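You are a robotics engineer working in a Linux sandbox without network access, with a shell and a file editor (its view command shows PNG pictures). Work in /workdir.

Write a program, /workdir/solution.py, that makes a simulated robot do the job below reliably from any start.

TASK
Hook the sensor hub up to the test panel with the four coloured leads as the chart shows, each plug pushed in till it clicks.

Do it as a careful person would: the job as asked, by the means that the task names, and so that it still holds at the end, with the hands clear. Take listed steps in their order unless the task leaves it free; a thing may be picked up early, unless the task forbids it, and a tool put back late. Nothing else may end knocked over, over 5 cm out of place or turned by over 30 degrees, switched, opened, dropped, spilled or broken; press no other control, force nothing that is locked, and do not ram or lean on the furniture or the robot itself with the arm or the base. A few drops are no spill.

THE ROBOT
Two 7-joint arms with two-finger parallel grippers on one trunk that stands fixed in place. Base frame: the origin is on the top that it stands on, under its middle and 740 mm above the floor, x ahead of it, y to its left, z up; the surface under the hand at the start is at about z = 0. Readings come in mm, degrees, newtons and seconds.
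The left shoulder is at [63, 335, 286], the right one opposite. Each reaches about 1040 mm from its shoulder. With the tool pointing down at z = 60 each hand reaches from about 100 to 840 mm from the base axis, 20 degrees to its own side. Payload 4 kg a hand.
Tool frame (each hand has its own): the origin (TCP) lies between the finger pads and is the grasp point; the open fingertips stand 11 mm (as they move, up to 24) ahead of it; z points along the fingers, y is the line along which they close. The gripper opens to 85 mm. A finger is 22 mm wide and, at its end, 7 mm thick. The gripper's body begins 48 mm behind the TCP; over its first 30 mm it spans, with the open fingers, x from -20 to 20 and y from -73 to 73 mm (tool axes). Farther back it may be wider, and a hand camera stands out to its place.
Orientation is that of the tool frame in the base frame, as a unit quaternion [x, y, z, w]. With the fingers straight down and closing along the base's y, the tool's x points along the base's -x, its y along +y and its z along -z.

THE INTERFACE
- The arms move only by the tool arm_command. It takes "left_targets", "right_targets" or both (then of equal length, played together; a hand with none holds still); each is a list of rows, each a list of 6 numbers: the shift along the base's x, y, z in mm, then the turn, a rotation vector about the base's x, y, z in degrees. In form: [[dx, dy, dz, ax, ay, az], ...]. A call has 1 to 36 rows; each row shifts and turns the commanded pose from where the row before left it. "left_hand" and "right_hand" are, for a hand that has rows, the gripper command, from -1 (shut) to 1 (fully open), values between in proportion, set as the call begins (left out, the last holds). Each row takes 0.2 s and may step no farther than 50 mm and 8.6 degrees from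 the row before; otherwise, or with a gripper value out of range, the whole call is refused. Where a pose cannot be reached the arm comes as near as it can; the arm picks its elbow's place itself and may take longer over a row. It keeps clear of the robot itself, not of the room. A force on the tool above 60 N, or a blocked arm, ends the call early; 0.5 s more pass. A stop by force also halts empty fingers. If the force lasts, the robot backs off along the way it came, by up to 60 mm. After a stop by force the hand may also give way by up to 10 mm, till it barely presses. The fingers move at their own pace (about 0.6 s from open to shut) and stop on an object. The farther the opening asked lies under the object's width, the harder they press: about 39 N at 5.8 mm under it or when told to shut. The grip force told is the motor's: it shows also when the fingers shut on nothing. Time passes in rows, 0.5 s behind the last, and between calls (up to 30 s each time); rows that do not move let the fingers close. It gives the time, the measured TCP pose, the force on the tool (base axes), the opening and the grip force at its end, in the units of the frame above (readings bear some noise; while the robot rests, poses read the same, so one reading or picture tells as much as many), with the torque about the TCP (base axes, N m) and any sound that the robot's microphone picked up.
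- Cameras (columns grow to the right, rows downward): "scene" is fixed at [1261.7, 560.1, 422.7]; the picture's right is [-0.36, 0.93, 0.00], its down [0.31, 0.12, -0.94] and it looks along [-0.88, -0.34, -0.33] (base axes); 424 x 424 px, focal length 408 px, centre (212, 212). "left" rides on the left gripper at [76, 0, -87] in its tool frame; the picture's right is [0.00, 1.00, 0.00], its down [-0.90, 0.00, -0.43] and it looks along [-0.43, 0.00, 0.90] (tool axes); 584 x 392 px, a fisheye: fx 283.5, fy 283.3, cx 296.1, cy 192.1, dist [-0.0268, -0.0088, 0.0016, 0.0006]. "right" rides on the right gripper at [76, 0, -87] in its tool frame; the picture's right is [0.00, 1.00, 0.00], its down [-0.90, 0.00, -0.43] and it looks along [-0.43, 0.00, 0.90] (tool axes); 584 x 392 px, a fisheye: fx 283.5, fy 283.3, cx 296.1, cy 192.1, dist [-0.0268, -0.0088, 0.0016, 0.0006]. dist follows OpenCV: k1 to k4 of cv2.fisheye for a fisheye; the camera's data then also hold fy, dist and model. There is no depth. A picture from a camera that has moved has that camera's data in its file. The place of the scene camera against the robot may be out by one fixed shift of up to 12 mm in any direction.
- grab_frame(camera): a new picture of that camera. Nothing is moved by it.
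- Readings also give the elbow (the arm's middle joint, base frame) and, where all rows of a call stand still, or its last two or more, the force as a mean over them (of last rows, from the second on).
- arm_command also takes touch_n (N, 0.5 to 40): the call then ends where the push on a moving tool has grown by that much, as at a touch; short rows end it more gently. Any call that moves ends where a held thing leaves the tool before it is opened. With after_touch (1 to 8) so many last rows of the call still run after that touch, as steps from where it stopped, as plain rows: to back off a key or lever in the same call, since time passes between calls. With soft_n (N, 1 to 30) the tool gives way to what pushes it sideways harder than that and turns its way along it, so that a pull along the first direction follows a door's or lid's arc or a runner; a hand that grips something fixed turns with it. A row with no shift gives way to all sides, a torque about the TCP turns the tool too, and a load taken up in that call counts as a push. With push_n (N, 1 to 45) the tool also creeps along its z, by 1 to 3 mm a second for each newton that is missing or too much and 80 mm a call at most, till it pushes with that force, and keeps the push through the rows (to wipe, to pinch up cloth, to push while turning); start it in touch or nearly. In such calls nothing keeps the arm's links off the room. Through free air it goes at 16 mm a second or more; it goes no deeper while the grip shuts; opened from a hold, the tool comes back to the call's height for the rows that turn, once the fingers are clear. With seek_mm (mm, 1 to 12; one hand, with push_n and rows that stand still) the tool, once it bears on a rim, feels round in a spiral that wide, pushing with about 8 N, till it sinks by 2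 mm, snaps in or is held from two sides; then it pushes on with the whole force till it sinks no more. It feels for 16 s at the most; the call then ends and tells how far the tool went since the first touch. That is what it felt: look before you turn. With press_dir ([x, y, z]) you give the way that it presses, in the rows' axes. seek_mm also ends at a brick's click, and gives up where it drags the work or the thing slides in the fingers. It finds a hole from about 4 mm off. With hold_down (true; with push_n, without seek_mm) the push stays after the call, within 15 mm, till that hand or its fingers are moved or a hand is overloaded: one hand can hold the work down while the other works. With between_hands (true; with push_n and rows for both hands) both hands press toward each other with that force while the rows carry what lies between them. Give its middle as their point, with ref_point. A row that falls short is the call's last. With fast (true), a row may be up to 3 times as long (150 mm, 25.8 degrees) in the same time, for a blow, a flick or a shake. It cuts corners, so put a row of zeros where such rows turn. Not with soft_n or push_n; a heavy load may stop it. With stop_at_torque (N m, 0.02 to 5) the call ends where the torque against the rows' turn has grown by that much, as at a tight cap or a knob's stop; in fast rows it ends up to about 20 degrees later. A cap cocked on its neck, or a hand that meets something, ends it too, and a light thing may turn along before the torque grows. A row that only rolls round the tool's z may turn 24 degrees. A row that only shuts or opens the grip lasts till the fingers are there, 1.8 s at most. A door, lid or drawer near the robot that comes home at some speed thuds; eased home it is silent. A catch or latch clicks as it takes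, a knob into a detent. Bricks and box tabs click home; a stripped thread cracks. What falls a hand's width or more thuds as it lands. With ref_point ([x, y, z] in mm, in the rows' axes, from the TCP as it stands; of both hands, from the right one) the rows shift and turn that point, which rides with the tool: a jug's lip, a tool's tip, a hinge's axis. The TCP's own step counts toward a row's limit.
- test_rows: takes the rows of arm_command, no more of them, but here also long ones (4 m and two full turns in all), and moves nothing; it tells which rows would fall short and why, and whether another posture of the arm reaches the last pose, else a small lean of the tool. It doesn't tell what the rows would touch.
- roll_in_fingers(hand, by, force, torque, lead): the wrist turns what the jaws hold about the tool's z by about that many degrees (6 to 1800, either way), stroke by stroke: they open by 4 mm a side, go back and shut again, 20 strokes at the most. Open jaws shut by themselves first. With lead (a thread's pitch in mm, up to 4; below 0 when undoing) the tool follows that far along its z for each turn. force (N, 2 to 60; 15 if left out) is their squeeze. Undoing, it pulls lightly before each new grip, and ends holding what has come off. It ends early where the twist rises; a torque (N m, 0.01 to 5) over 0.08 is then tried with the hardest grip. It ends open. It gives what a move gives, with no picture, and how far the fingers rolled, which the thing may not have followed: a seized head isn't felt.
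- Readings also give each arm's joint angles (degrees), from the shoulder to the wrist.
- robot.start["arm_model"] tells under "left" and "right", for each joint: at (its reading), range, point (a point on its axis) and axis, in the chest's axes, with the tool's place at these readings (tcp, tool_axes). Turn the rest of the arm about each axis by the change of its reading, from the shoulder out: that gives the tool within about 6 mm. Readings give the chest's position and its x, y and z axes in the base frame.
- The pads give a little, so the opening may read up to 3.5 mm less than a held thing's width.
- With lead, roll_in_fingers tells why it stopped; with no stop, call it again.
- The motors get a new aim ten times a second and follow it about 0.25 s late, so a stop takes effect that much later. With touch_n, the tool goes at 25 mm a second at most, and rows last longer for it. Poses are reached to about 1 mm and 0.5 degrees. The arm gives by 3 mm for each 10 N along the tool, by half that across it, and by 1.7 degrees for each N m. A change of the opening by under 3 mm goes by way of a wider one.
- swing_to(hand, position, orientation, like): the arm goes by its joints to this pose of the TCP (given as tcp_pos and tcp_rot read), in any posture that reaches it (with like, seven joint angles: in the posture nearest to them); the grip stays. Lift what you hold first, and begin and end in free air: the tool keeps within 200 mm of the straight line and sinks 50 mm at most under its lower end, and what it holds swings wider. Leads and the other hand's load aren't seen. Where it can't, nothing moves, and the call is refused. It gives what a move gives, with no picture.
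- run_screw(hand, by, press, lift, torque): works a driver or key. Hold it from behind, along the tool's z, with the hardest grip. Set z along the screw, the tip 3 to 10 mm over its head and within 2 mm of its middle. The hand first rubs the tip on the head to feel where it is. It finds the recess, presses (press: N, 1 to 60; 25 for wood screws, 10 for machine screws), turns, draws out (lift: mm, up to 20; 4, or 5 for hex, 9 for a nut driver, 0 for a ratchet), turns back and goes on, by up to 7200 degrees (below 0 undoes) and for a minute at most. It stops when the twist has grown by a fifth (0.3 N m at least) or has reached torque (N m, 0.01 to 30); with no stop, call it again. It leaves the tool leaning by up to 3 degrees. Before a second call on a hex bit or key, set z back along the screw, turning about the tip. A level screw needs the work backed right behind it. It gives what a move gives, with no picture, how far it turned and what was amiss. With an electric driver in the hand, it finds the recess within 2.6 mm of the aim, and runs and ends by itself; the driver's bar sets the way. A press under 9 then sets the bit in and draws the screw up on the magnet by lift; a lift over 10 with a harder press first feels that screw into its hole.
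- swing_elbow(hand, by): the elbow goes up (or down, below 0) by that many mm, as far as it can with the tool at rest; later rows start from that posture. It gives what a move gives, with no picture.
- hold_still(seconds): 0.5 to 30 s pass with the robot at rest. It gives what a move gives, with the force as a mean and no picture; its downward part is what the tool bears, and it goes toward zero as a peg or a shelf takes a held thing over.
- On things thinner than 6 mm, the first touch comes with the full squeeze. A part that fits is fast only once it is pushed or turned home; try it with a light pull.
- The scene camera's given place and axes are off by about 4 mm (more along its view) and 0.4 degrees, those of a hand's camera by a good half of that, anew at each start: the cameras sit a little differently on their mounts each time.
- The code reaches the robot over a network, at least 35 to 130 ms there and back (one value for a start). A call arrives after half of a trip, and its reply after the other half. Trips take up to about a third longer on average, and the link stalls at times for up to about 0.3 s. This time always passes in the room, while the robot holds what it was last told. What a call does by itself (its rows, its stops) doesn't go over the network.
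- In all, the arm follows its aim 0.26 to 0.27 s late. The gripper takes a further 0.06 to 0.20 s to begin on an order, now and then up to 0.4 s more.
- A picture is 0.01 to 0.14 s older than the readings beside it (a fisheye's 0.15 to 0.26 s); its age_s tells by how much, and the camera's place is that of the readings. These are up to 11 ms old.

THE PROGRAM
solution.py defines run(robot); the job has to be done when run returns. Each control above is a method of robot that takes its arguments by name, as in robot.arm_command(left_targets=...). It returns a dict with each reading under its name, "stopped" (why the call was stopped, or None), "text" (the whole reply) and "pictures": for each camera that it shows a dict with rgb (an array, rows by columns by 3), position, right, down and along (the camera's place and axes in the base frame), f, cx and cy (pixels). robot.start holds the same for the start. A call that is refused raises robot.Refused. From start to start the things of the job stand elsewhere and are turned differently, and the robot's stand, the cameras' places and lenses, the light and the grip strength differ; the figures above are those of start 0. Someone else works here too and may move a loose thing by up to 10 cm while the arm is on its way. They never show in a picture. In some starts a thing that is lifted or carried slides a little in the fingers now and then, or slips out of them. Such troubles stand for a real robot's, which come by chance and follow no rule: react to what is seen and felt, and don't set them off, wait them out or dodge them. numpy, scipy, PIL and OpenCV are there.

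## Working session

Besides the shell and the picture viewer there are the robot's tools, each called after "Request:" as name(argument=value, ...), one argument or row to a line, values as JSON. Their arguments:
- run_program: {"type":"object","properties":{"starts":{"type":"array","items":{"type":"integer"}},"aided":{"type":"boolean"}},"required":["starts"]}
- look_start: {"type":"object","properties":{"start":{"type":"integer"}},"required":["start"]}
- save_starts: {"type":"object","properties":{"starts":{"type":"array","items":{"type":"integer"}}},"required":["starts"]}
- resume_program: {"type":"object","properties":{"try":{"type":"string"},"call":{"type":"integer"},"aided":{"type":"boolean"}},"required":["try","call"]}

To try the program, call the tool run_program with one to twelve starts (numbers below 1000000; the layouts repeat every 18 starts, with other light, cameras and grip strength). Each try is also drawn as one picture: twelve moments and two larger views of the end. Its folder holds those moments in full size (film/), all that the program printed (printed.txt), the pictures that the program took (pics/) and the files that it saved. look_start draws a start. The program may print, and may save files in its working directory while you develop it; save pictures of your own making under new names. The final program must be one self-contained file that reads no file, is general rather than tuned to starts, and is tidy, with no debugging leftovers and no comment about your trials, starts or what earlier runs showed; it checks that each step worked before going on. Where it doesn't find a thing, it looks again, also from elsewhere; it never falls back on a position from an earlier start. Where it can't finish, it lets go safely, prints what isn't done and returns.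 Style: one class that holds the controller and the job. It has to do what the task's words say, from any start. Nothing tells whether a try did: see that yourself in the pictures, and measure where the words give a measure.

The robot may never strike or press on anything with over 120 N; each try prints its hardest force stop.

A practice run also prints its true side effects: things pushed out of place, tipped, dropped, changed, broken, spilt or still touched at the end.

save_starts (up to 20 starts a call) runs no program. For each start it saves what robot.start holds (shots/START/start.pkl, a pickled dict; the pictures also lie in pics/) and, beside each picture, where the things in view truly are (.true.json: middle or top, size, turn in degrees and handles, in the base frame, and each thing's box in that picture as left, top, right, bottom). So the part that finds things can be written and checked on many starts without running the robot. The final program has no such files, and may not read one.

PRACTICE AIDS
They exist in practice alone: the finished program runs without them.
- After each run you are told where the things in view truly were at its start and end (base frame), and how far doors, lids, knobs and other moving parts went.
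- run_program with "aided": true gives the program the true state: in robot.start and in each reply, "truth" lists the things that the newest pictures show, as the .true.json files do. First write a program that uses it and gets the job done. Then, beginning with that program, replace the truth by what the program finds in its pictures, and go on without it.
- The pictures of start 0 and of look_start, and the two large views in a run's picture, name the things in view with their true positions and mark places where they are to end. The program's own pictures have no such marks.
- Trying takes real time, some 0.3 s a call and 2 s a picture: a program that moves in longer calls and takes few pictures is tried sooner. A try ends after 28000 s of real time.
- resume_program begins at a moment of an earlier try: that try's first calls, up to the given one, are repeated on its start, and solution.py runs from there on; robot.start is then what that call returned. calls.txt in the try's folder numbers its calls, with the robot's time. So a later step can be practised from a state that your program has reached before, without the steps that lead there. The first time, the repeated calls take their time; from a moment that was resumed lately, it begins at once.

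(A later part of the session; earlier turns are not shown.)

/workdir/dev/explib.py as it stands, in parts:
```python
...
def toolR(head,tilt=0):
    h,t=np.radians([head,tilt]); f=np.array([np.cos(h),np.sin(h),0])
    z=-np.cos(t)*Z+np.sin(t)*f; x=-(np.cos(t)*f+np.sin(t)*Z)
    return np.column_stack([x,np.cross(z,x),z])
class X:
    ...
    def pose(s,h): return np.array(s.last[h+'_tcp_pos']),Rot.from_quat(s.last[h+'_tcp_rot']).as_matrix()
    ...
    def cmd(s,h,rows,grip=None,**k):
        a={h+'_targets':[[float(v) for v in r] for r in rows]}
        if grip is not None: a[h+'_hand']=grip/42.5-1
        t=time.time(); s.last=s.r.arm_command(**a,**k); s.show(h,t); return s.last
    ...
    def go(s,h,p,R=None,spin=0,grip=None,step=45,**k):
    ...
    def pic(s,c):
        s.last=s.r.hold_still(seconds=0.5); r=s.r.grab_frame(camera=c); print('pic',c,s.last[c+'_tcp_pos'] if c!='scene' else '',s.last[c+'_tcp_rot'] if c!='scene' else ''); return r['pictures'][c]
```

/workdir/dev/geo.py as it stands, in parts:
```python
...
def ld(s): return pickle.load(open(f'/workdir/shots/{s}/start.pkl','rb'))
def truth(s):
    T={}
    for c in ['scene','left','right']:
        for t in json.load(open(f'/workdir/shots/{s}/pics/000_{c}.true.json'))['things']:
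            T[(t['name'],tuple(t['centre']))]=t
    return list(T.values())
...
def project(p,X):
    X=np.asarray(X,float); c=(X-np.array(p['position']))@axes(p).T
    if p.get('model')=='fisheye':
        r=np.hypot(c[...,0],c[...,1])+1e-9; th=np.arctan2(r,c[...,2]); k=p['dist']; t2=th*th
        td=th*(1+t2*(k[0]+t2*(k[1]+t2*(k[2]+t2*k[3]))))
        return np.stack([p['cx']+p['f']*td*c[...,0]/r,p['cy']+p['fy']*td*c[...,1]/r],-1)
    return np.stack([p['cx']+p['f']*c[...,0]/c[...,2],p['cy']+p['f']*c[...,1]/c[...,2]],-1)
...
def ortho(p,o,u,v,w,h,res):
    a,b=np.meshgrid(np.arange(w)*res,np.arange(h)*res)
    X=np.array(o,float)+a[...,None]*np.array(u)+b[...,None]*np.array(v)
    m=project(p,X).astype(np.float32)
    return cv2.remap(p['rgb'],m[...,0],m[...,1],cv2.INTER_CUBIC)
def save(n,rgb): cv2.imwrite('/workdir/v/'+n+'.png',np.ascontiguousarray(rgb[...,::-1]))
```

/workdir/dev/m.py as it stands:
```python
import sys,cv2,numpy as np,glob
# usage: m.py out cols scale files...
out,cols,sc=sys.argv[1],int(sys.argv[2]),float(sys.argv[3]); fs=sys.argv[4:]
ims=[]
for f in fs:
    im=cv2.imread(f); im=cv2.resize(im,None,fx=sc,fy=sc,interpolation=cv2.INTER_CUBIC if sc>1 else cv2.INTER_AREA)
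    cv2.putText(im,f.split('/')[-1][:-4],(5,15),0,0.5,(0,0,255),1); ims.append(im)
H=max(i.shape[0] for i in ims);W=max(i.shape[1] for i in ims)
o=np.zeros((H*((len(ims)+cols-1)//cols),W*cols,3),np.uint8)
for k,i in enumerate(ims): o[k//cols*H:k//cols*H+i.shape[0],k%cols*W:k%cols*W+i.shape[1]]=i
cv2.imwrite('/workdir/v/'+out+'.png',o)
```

View /workdir/v/z.png

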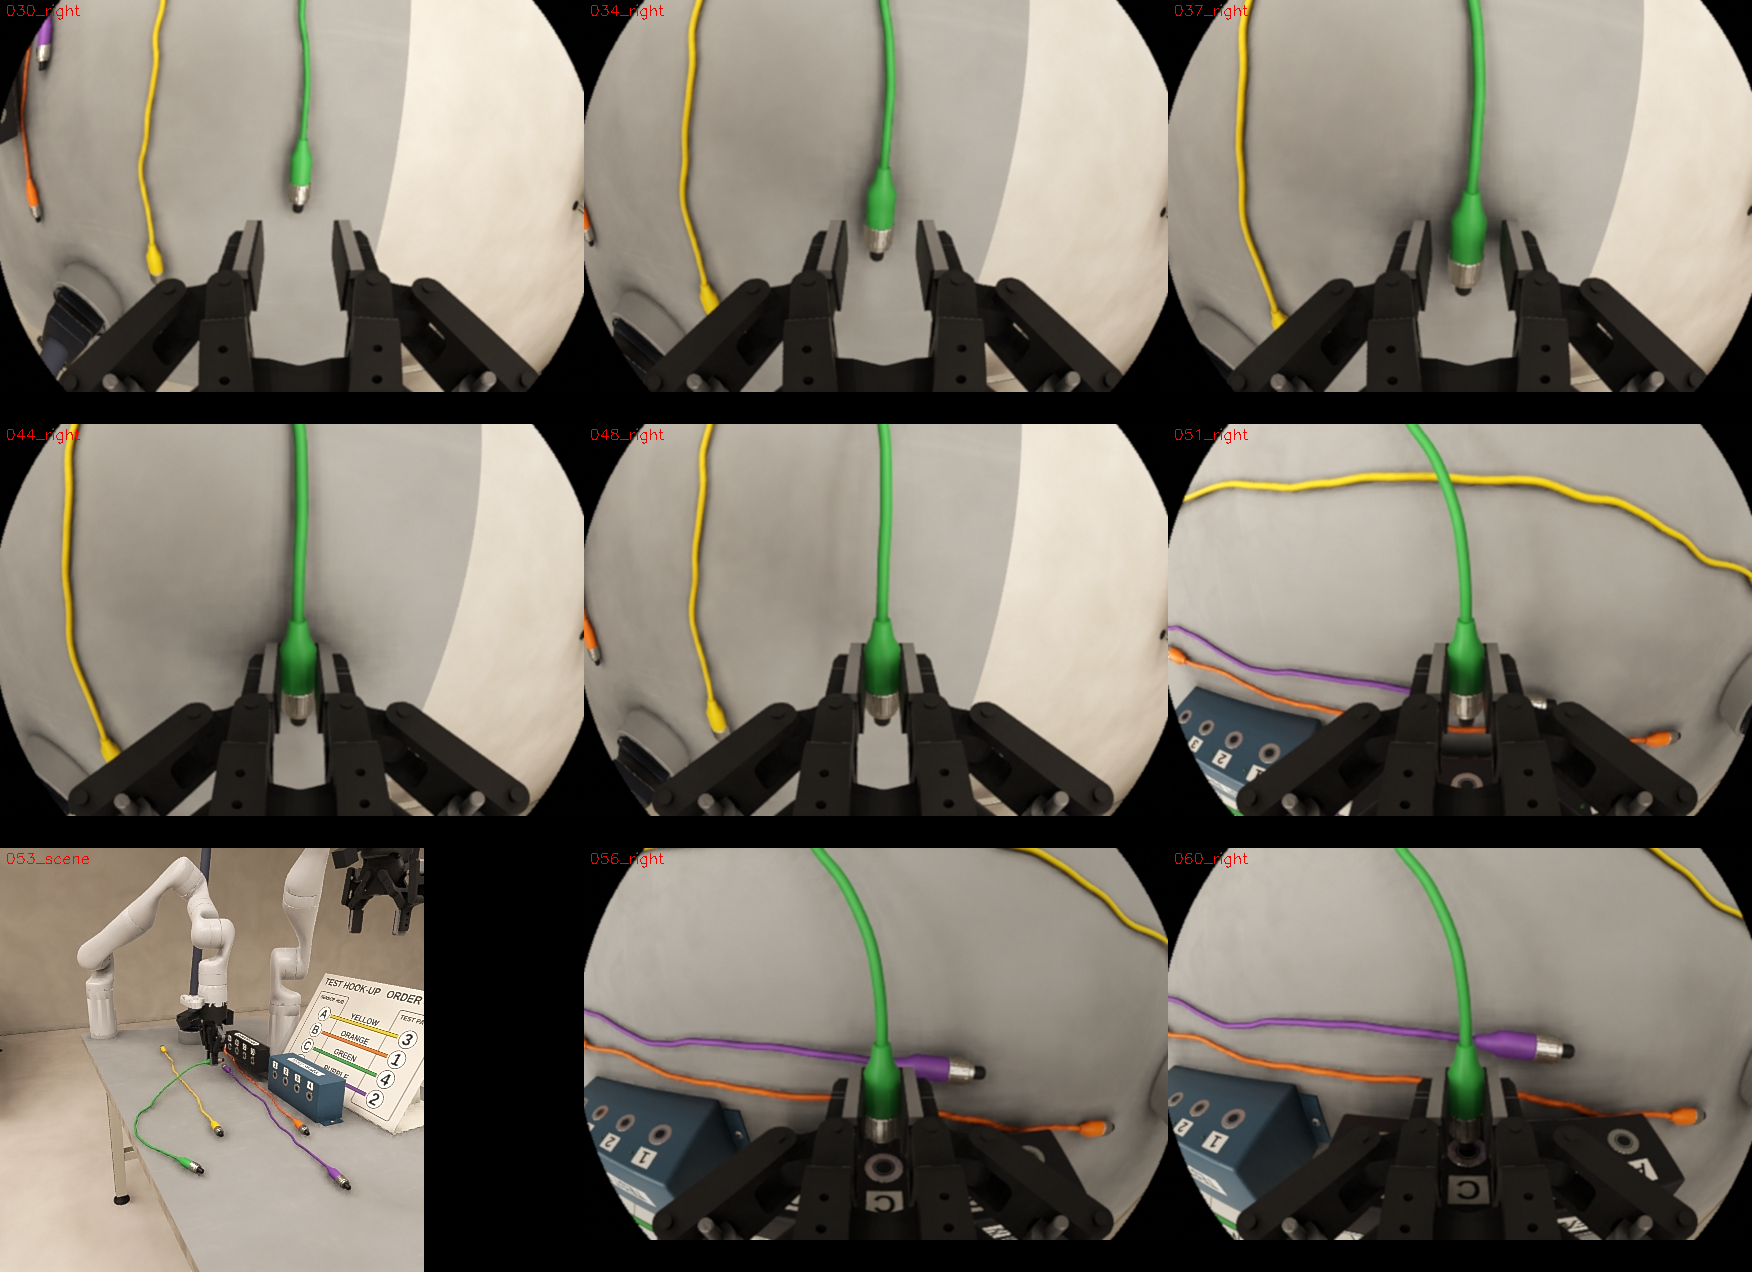

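```bash
cd /workdir; tail -8 runs/003_start0/calls.txt; cat dev/explib.py > solution.py; cat >> solution.py <<'E'
def run(robot):
    x=X(robot)
    x.last=robot.hold_still(seconds=0.5)
    n=np.array([.73,-.68,0]); u=np.array([.68,.73,0])
    x.cmd('right',[[0]*6]*3,push_n=20,seek_mm=5,press_dir=list(-n)); print(x.last['text'][:60],[l for l in x.last['text'].split('\n') if not l.startswith(('left','right','chest'))]); x.pic('right')
    for i in range(6):
        x.cmd('right',[list(n*1.0)+[0,0,0]]+[[0]*6]*3)
    x.pic('right')
    x.cmd('right',[[0]*6]*3,push_n=20,press_dir=list(-n))
    x.cmd('right',[[0]*6]*3,grip=28)
    x.cmd('right',[[0,0,10,0,0,0]]*6); x.pic('right')
    p,R=x.pose('right')
    x.go('right',p+n*60,toolR(137,20),grip=85); x.pic('right'); x.pic('scene')
E
```

```text
44 50.3 s hold_still
45 50.3 s grab_frame
46 51.6 s arm_command
47 52.6 s hold_still
48 52.7 s grab_frame
49 55.5 s arm_command
50 56.5 s hold_still
51 56.5 s grab_frame
```

Request:
resume_program(
  try="003_start0",
  call=51,
)

```text
start 0: the program ran to its end; ended at 84 s after 22 calls; force stops 0; side effects: none; picture: runs/004_start0/film.png
truly, at the start (base frame, mm): green lead middle [512.0, 121.0, 3.0]; green plug middle [316.0, -70.0, 8.0], turned 138.0 degrees; green plug middle [710.0, 311.0, 8.0], turned 138.0 degrees; yellow lead middle [358.0, 133.0, 3.0]; yellow plug middle [140.0, -43.0, 8.0], turned 133.0 degrees; yellow plug middle [575.0, 310.0, 8.0], turned 139.0 degrees; purple lead middle [444.0, 382.0, 3.0]; purple plug middle [233.0, 207.0, 8.0], turned -159.0 degrees; purple plug middle [656.0, 555.0, 8.0], turned 155.0 degrees; orange lead middle [283.0, 299.0, 3.0]; orange plug middle [59.0, 131.0, 8.0], turned 131.0 degrees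; orange plug middle [506.0, 468.0, 8.0], turned 137.0 degrees; hook-up chart middle [241.0, 554.0, 133.0], turned 47.0 degrees
truly, at the end (base frame, mm): green lead middle [491.0, 201.0, 16.0]; green plug middle [244.0, 249.0, 53.0], turned -50.0 degrees; green plug middle [712.0, 312.0, 8.0], turned -52.0 degrees; yellow lead middle [358.0, 133.0, 3.0]; yellow plug middle [140.0, -43.0, 8.0], turned 133.0 degrees; yellow plug middle [575.0, 310.0, 8.0], turned 139.0 degrees; purple lead middle [444.0, 382.0, 3.0]; purple plug middle [233.0, 207.0, 8.0], turned -159.0 degrees; purple plug middle [656.0, 555.0, 8.0], turned 155.0 degrees; orange lead middle [283.0, 299.0, 3.0]; orange plug middle [59.0, 131.0, 8.0], turned 131.0 degrees; orange plug middle [506.0, 468.0, 8.0], turned 137.0 degrees; hook-up chart middle [241.0, 554.0, 133.0], turned 47.0 degrees
03, -0.01, 0.11]), ('right_mean force', [5.1, -6.3, 0.13]), ('the right tool went since the first touch', [-8.1, 6.5, 4.6]), ('heard', 'snap'), ('stopped in row 3 (right hand)', 'it sank and bears again, or is held from two sides; the commanded pose is now the measured one')]
time: 64.2
left_tcp_pos: [518.8, 560.8, 400.2]
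left_tcp_rot: ['time: 64.2', 'the right tool went since the first touch: [-8.1, 6.5, 4.6]', 'heard: snap', 'stopped in row 3 (right hand): it sank and bears again, or is held from two sides; the commanded pose is now the measured one']
pic right [250.5, 243.7, 68.9] [0.931, -0.365, 0.018, 0.013]
t 66.7 right [250.5, 243.6, 68.9] F [-0.1, 2.8, -1.1] T [0.07, 0.03, -0.04] op 16.1 39.0 stop None [('left_mean force', [0.06, 0.16, -0.05]), ('right_mean force', [-0.23, 2.09, -0.44])]
t 68.0 right [250.5, 243.6, 68.9] F [-1.5, 3.2, -0.8] T [0.08, 0.02, -0.04] op 16.1 38.4 stop None [('left_mean force', [-0.21, 0.01, -0.14]), ('right_mean force', [-1.56, 3.44, -0.41])]
t 69.4 right [250.5, 243.6, 68.8] F [-1.5, 5.1, -1.4] T [0.08, 0.03, -0.1] op 16.1 38.5 stop None [('left_mean force', [-0.26, 0.13, -0.01]), ('right_mean force', [-1.44, 4.98, -1.09])]
t 70.8 right [250.5, 243.5, 68.8] F [-0.7, 5.1, -1.6] T [0.07, 0.05, -0.07] op 16.1 38.6 stop None [('left_mean force', [-0.01, 0.32, 0.12]), ('right_mean force', [-1.59, 5.32, -1.22])]
t 72.2 right [250.6, 243.5, 68.8] F [-2.3, 5.7, -1.2] T [0.08, 0.01, -0.08] op 16.1 39.0 stop None [('left_mean force', [0.09, 0.01, 0.06]), ('right_mean force', [-2.86, 6.11, -0.98])]
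t 73.5 right [250.5, 243.5, 68.7] F [-1.6, 9.0, -1.6] T [0.13, 0.08, -0.11] op 16.1 38.6 stop None [('left_mean force', [0.18, 0.24, 0.04]), ('right_mean force', [-2.86, 8.03, -1.81])]
pic right [250.5, 243.5, 68.7] [0.931, -0.365, 0.015, 0.01]
t 75.8 right [250.2, 243.7, 69.3] F [6.3, -10.0, 2.9] T [-0.08, 0.0, 0.02] op 16.1 38.7 stop None [('left_mean force', [0.0, -0.12, -0.13]), ('right_mean force', [2.83, -4.62, 1.23])]
t 77.6 right [250.2, 243.6, 69.3] F [-0.5, 0.5, 0.1] T [0.0, 0.0, 0.01] op 27.4 0.2 stop None [('left_mean force', [-0.02, -0.02, -0.06]), ('right_mean force', [0.08, -0.1, 0.07])]
t 79.4 right [241.6, 251.5, 129.9] F [-0.2, 0.4, 0.6] T [0.02, 0.02, 0.01] op 27.4 0.0 stop None []
pic right [241.4, 251.2, 129.4] [0.931, -0.363, 0.018, 0.013]
t 81.8 right [286.1, 210.7, 129.8] F [-0.6, -0.3, 0.0] T [0.01, -0.03, -0.01] op 85.1 0.1 stop None []
pic right [286.3, 211.2, 129.6] [0.917, -0.36, -0.16, -0.064]
pic scene
```

```bash
cd /workdir; cut -c1-130 runs/004_start0/printed.txt | head -1;  python3 dev/m.py z 2 1.3 $(ls runs/004_start0/pics/*.png | tail -5 | head -4)
```

```text
t 64.2 right [250.5, 243.7, 68.9] F [0.8, -0.7, 0.0] T [0.05, 0.05, -0.02] op 16.1 38.5 stop stopped in row 3 (right hand): it san
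```

View /workdir/v/z.png

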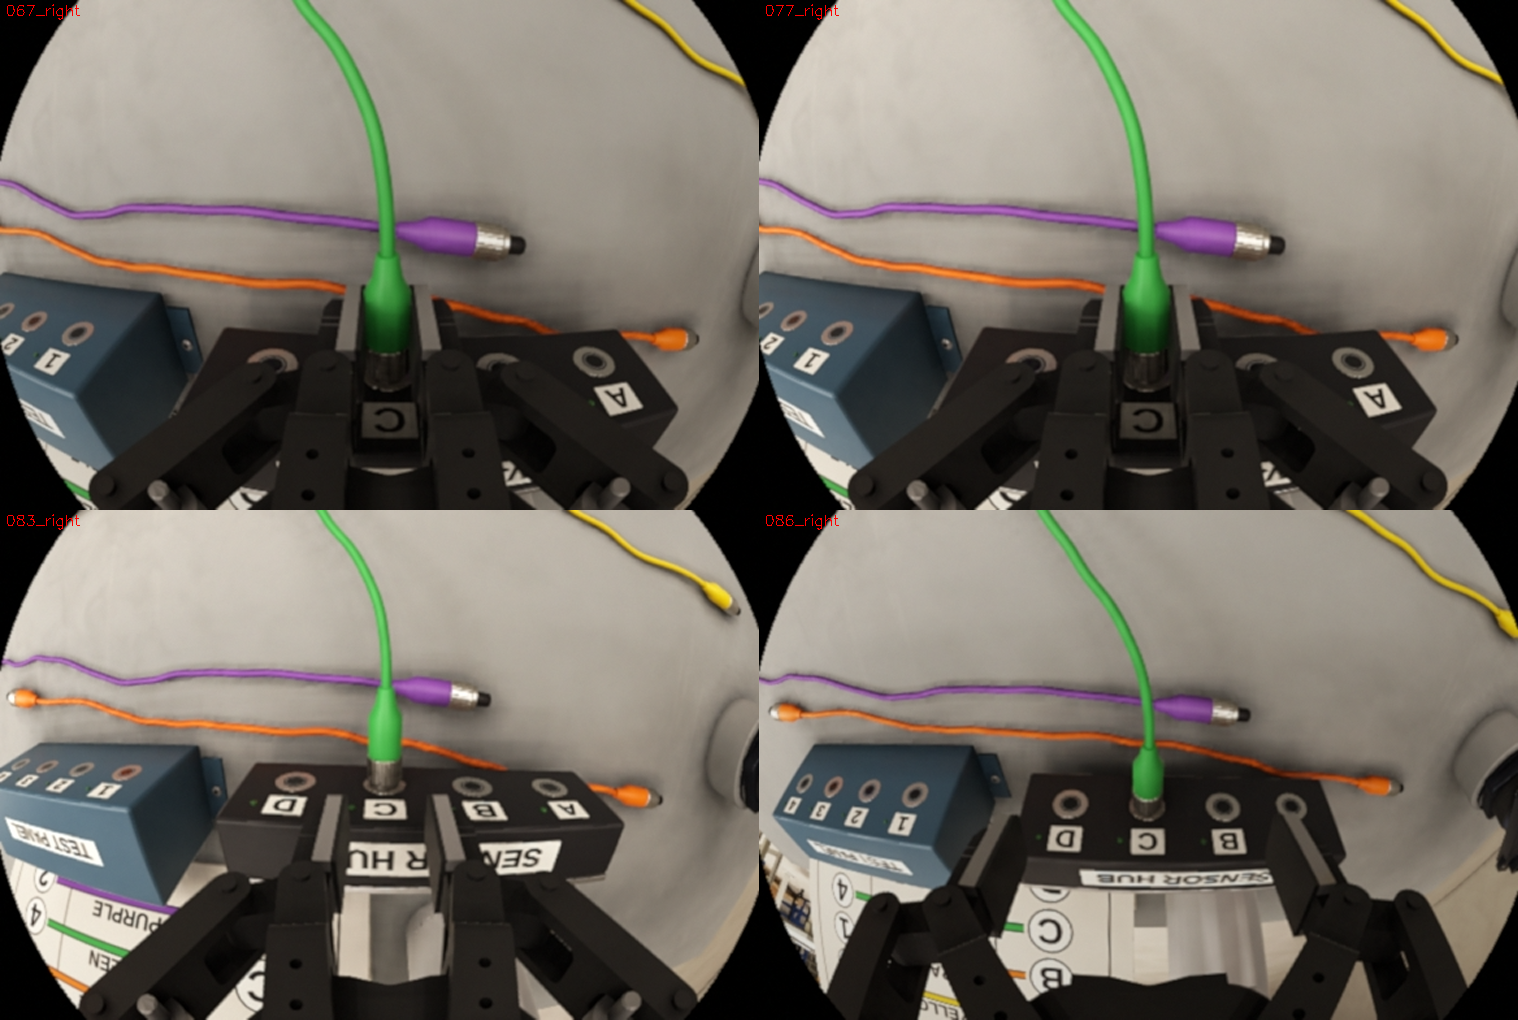

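Request:
save_starts(
  starts=[18,19,20,21,22,23,24,25,26,27,28,29,30,31,32,33,34,35],
)

```text
shots/18: start.pkl, pics/000_scene.true.json, pics/000_right.true.json, pics/000_left.true.json
shots/19: start.pkl, pics/000_scene.true.json, pics/000_right.true.json, pics/000_left.true.json
shots/20: start.pkl, pics/000_scene.true.json, pics/000_right.true.json, pics/000_left.true.json
shots/21: start.pkl, pics/000_scene.true.json, pics/000_right.true.json, pics/000_left.true.json
shots/22: start.pkl, pics/000_scene.true.json, pics/000_right.true.json, pics/000_left.true.json
shots/23: start.pkl, pics/000_scene.true.json, pics/000_right.true.json, pics/000_left.true.json
shots/24: start.pkl, pics/000_scene.true.json, pics/000_right.true.json, pics/000_left.true.json
shots/25: start.pkl, pics/000_scene.true.json, pics/000_right.true.json, pics/000_left.true.json
shots/26: start.pkl, pics/000_scene.true.json, pics/000_right.true.json, pics/000_left.true.json
shots/27: start.pkl, pics/000_scene.true.json, pics/000_right.true.json, pics/000_left.true.json
shots/28: start.pkl, pics/000_scene.true.json, pics/000_right.true.json, pics/000_left.true.json
shots/29: start.pkl, pics/000_scene.true.json, pics/000_right.true.json, pics/000_left.true.json
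shots/30: start.pkl, pics/000_scene.true.json, pics/000_right.true.json, pics/000_left.true.json
shots/31: start.pkl, pics/000_scene.true.json, pics/000_right.true.json, pics/000_left.true.json
shots/32: start.pkl, pics/000_scene.true.json, pics/000_right.true.json, pics/000_left.true.json
shots/33: start.pkl, pics/000_scene.true.json, pics/000_right.true.json, pics/000_left.true.json
shots/34: start.pkl, pics/000_scene.true.json, pics/000_right.true.json, pics/000_left.true.json
shots/35: start.pkl, pics/000_scene.true.json, pics/000_right.true.json, pics/000_left.true.json
```

```bash
cd /workdir/dev; cat > col.py <<'E'
from geo import *
D={}
for s in range(36):
    d=ld(s)
    for c,p in d['pictures'].items():
        hsv=cv2.cvtColor(p['rgb'].astype(np.float32)/255,cv2.COLOR_RGB2HSV)
        for t in json.load(open(f'/workdir/shots/{s}/pics/000_{c}.true.json'))['things']:
            if 'plug' in t['name']:
                u,v=project(p,t['centre']).round().astype(int)
                w=hsv[max(v-8,0):v+9,max(u-8,0):u+9].reshape(-1,3)
                if len(w)<200: continue
                ch=w[:,1]*w[:,2]; k=np.argsort(-ch)[:12]
                if ch[k].min()>0.2: D.setdefault(t['name']+(c=='scene')*' s',[]).append(np.median(w[k],0))
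                D.setdefault('table'+(c=='scene')*' s',[]).append(np.median(w,0))
np.set_printoptions(precision=2,suppress=True)
for k,v in sorted(D.items()):
    v=np.array(v); print(k,len(v),*[np.percentile(v[:,i],[2,10,50,90,98]) for i in range(3)])
for s in [0,18,3,21]:
    d=ld(s); print(s,d['left_tcp_pos'],d['pictures']['scene']['position'],d['pictures']['scene']['f'],d['pictures']['left']['f'],d['pictures']['left']['cx'],d['pictures']['left']['cy'],d['pictures']['left']['dist'],[t['centre'] for t in truth(s) if t['name']=='green plug'])
# pole views
ims=[]
for s in [17,16,12,9]:
    p=ld(s)['pictures']['scene']; o=np.array(p['position']); f=-o*[1,1,0]; f/=np.linalg.norm(f); r=np.cross(f,[0,0,1])
    im=ortho(p,-r*200+[0,0,550],r,[0,0,-1],400,600,1).copy()
    for k in range(0,600,100): cv2.line(im,(0,550-k),(400,550-k),(255,0,0),1)
    for k in range(0,400,100): cv2.line(im,(k,0),(k,600),(255,0,0),1)
    print(s,r); ims.append(im)
save('z',np.hstack(ims))
E
python3 col.py
```

```text
green plug 132 [ 20.28  22.36 118.55 129.42 132.35] [0.43 0.48 0.55 0.79 0.86] [0.51 0.61 0.71 0.84 0.91]
green plug s 59 [ 44.77 114.75 123.11 128.47 131.84] [0.38 0.5  0.56 0.62 0.64] [0.57 0.59 0.7  0.78 0.83]
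orange plug 133 [ 21.89  24.26  27.51  49.9  133.17] [0.51 0.67 0.82 0.87 0.9 ] [0.61 0.73 0.89 0.98 1.  ]
orange plug s 68 [21.42 22.7  25.48 28.71 30.74] [0.61 0.74 0.84 0.91 0.93] [0.69 0.81 0.9  0.98 0.99]
purple plug 130 [ 24.87  44.92 277.55 289.19 292.56] [0.39 0.42 0.48 0.83 0.87] [0.52 0.59 0.7  0.87 0.95]
purple plug s 61 [ 18.09  46.49 279.33 288.17 295.89] [0.43 0.46 0.5  0.58 0.65] [0.52 0.55 0.66 0.78 0.89]
table 555 [ 24.04  27.82  45.71 180.   275.77] [0.03 0.05 0.13 0.25 0.35] [0.09 0.43 0.6  0.76 0.86]
table s 287 [ 25.51  30.    43.47 180.   212.59] [0.02 0.04 0.09 0.19 0.23] [0.37 0.42 0.54 0.64 0.72]
yellow plug 129 [19.51 23.65 50.03 53.14 56.46] [0.65 0.73 0.8  0.86 0.9 ] [0.63 0.75 0.86 0.97 0.99]
yellow plug s 65 [44.31 47.68 50.22 52.94 54.57] [0.54 0.67 0.81 0.92 0.94] [0.62 0.78 0.89 0.98 1.  ]
0 [421.7, 449.8, 373.0] [1261.7  560.1  422.7] 408.2 283.5 296.1 192.1 [-0.03 -0.01  0.    0.  ] [[316.0, -70.0, 8.0], [710.0, 311.0, 8.0]]
18 [456.9, 597.8, 287.6] [1632.   420.   596.8] 582.5 283.5 296.1 192.1 [-0.03 -0.01  0.    0.  ] [[316.0, -70.0, 8.0], [710.0, 311.0, 8.0]]
3 [542.6, -29.1, 299.1] [-380.4  -14.2  395.7] 369.1 283.5 296.1 192.1 [-0.03 -0.01  0.    0.  ] [[199.0, -214.0, 8.0], [556.0, -630.0, 8.0]]
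21 [451.2, -88.1, 309.2] [  802.2 -1438.9   596.7] 582.5 283.5 296.1 192.1 [-0.03 -0.01  0.    0.  ] [[199.0, -214.0, 8.0], [556.0, -630.0, 8.0]]
17 [-0.35  0.94  0.  ]
16 [-0.11 -0.99  0.  ]
12 [ 0.83  0.55 -0.  ]
9 [ 0.99  0.11 -0.  ]
```

View /workdir/v/z.png

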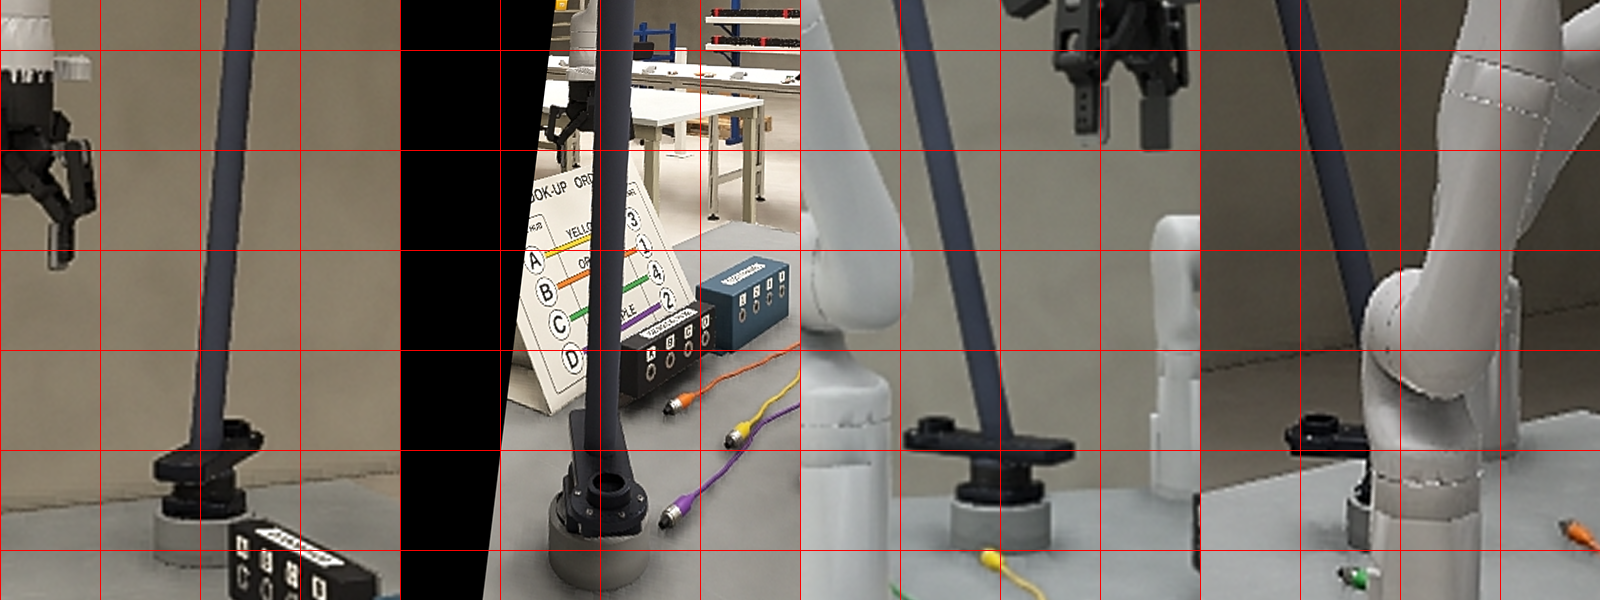

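```bash
cd /workdir; cat dev/explib.py > solution.py; cat >> solution.py <<'E'
def run(robot):
    x=X(robot); x.show=lambda h,t:None
    x.last=robot.hold_still(seconds=0.5)
    n=np.array([.73,-.68,0]); u=np.array([.68,.73,0]); B=np.array([-n,u,Z])
    p0,R0=x.pose('right'); c=np.zeros(3)
    def mv(d,k=1,z=0,**kw):
        nonlocal c
        d=np.array(d,float); x.cmd('right',[list(d@B/k)+[0,0,0]]*k+[[0]*6]*z,**kw); c=c+d
        p,R=x.pose('right')
        print('%.1f'%x.last['time'],d,k,z,'err',(B@(p-p0)-c).round(1),(B@Rot.from_matrix(R@R0.T).as_rotvec(degrees=True)).round(1),'F',(B@x.last['right_contact_force']).round(0),x.last.get('heard',''),(x.last['stopped'] or '')[:40])
    mv([-30,0,0],3,2); mv([30,0,0],3,2); mv([-30,0,0],3,2); mv([10,0,0],1,2);mv([10,0,0],5,2);mv([10,0,0],5,2,touch_n=5)
    for d in [[0,1,0],[0,1,0],[0,-1,0],[0,0,1],[0,0,1],[0,0,-1],[0,0,-1],[0,0,30],[0,0,-30],[0,0,2.5],[5,0,0],[5,0,0]]: mv(d,1,2)
    mv([8,0,0],4,0,touch_n=5)
    for i in range(6): mv([2.5,0,0],2,0)
    x.pic('right')
E
```

```text
(no output)
```

Request:
resume_program(
  try="003_start0",
  call=48,
)

```text
start 0: the program ran to its end; ended at 88 s after 28 calls; force stops 0; side effects: hookup green lead hub is still touched; picture: runs/006_start0/film.png
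truly, at the start (base frame, mm): green lead middle [512.0, 121.0, 3.0]; green plug middle [316.0, -70.0, 8.0], turned 138.0 degrees; green plug middle [710.0, 311.0, 8.0], turned 138.0 degrees; yellow lead middle [358.0, 133.0, 3.0]; yellow plug middle [140.0, -43.0, 8.0], turned 133.0 degrees; yellow plug middle [575.0, 310.0, 8.0], turned 139.0 degrees; purple lead middle [444.0, 382.0, 3.0]; purple plug middle [233.0, 207.0, 8.0], turned -159.0 degrees; purple plug middle [656.0, 555.0, 8.0], turned 155.0 degrees; orange lead middle [283.0, 299.0, 3.0]; orange plug middle [59.0, 131.0, 8.0], turned 131.0 degrees; orange plug middle [506.0, 468.0, 8.0], turned 137.0 degrees; hook-up chart middle [241.0, 554.0, 133.0], turned 47.0 degrees
truly, at the end (base frame, mm): green lead middle [494.0, 198.0, 15.0]; green plug middle [247.0, 247.0, 52.0], turned 4.0 degrees; green plug middle [714.0, 311.0, 8.0], turned -30.0 degrees; yellow lead middle [358.0, 133.0, 3.0]; yellow plug middle [140.0, -43.0, 8.0], turned 133.0 degrees; yellow plug middle [575.0, 310.0, 8.0], turned 139.0 degrees; purple lead middle [444.0, 382.0, 3.0]; purple plug middle [233.0, 207.0, 8.0], turned -159.0 degrees; purple plug middle [656.0, 555.0, 8.0], turned 155.0 degrees; orange lead middle [283.0, 299.0, 3.0]; orange plug middle [59.0, 131.0, 8.0], turned 131.0 degrees; orange plug middle [506.0, 468.0, 8.0], turned 137.0 degrees; hook-up chart middle [241.0, 554.0, 133.0], turned 47.0 degrees
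56.6 [-30.   0.   0.] 3 2 err [ 1.6 -0.2 -0.8] [ 0.  -0.  -0.1] F [-0.  1. -0.]  
58.2 [30.  0.  0.] 3 2 err [ 1. -1. -1.] [0. 0. 0.] F [ 0. -0.  0.]  
59.7 [-30.   0.   0.] 3 2 err [ 1.2 -1.3 -0.6] [ 0.  -0.  -0.1] F [-0. -1. -0.]  
60.9 [10.  0.  0.] 1 2 err [ 1.3 -1.5 -1. ] [0. 0. 0.] F [-0. -0. -0.]  
62.9 [10.  0.  0.] 5 2 err [ 0.6 -0.1 -1.2] [0. 0. 0.] F [0. 1. 1.]  
65.0 [10.  0.  0.] 5 2 err [ 1.8 -0.1 -1.2] [0. 0. 0.] F [ 0. -0.  0.]  
66.2 [0. 1. 0.] 1 2 err [ 1.5 -0.3 -1.2] [0. 0. 0.] F [-0.  0.  1.]  
67.4 [0. 1. 0.] 1 2 err [ 2.  -0.2 -1.4] [0. 0. 0.] F [ 0.  0. -0.]  
68.5 [ 0. -1.  0.] 1 2 err [ 2.4  0.  -1.3] [0. 0. 0.] F [-0.  0. -1.]  
69.7 [0. 0. 1.] 1 2 err [ 2.3 -0.  -1.5] [0. 0. 0.] F [ 0.  0. -1.]  
70.9 [0. 0. 1.] 1 2 err [ 2.4  0.2 -1.5] [0. 0. 0.] F [-0.  0. -1.]  
72.1 [ 0.  0. -1.] 1 2 err [ 1.2 -0.4 -1.7] [0. 0. 0.] F [ 1. -0. -0.]  
73.3 [ 0.  0. -1.] 1 2 err [ 1.2 -0.3 -2.2] [0. 0. 0.] F [ 0.  1. -1.]  
74.4 [ 0.  0. 30.] 1 2 err [ 0.1  0.8 -1.5] [0. 0. 0.] F [-0. -0. -0.]  
75.6 [  0.   0. -30.] 1 2 err [ 0.8  0.3 -1.6] [0. 0. 0.] F [-0. -0. -0.]  
76.8 [0.  0.  2.5] 1 2 err [ 0.9  0.2 -1.8] [0. 0. 0.] F [-0. -1. -0.]  
78.0 [5. 0. 0.] 1 2 err [ 0.8  0.5 -1.1] [0. 0. 0.] F [ 1.  0. -0.]  
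79.2 [5. 0. 0.] 1 2 err [ 0.9 -0.8 -1.3] [0. 0. 0.] F [-1. -0. -2.]  
80.8 [8. 0. 0.] 4 0 err [-1.1 -1.3 -0.5] [0.1 0.1 0.1] F [-0. -1.  0.]  stopped in row 4 (right hand): the force
82.0 [2.5 0.  0. ] 2 0 err [-3.4 -1.2 -0.3] [ 0.1 -0.3 -0.1] F [-4. -6.  2.]  
83.0 [2.5 0.  0. ] 2 0 err [-4.3 -1.4 -0.4] [ 0.1 -0.4 -0.2] F [-5. -6.  3.]  
84.0 [2.5 0.  0. ] 2 0 err [-5.1 -1.5 -0.4] [ 0.2 -0.4 -0.2] F [-7. -7.  4.]  
85.0 [2.5 0.  0. ] 2 0 err [-7.  -1.6 -0.2] [ 0.3 -0.6 -0.3] F [-8. -6.  5.]  
86.0 [2.5 0.  0. ] 2 0 err [-9.  -1.6 -0.2] [ 0.4 -0.6 -0.4] F [-11.  -8.   4.]  
87.0 [2.5 0.  0. ] 2 0 err [-10.5  -1.4  -0.2] [ 0.4 -0.8 -0.4] F [-13.  -8.   6.]  
pic right [253.6, 240.8, 68.2] [0.93, -0.367, 0.003, 0.006]
```

```bash
cd /workdir; head -12 runs/005_start0/printed.txt
```

```text
head: cannot open 'runs/005_start0/printed.txt' for reading: No such file or directory
```

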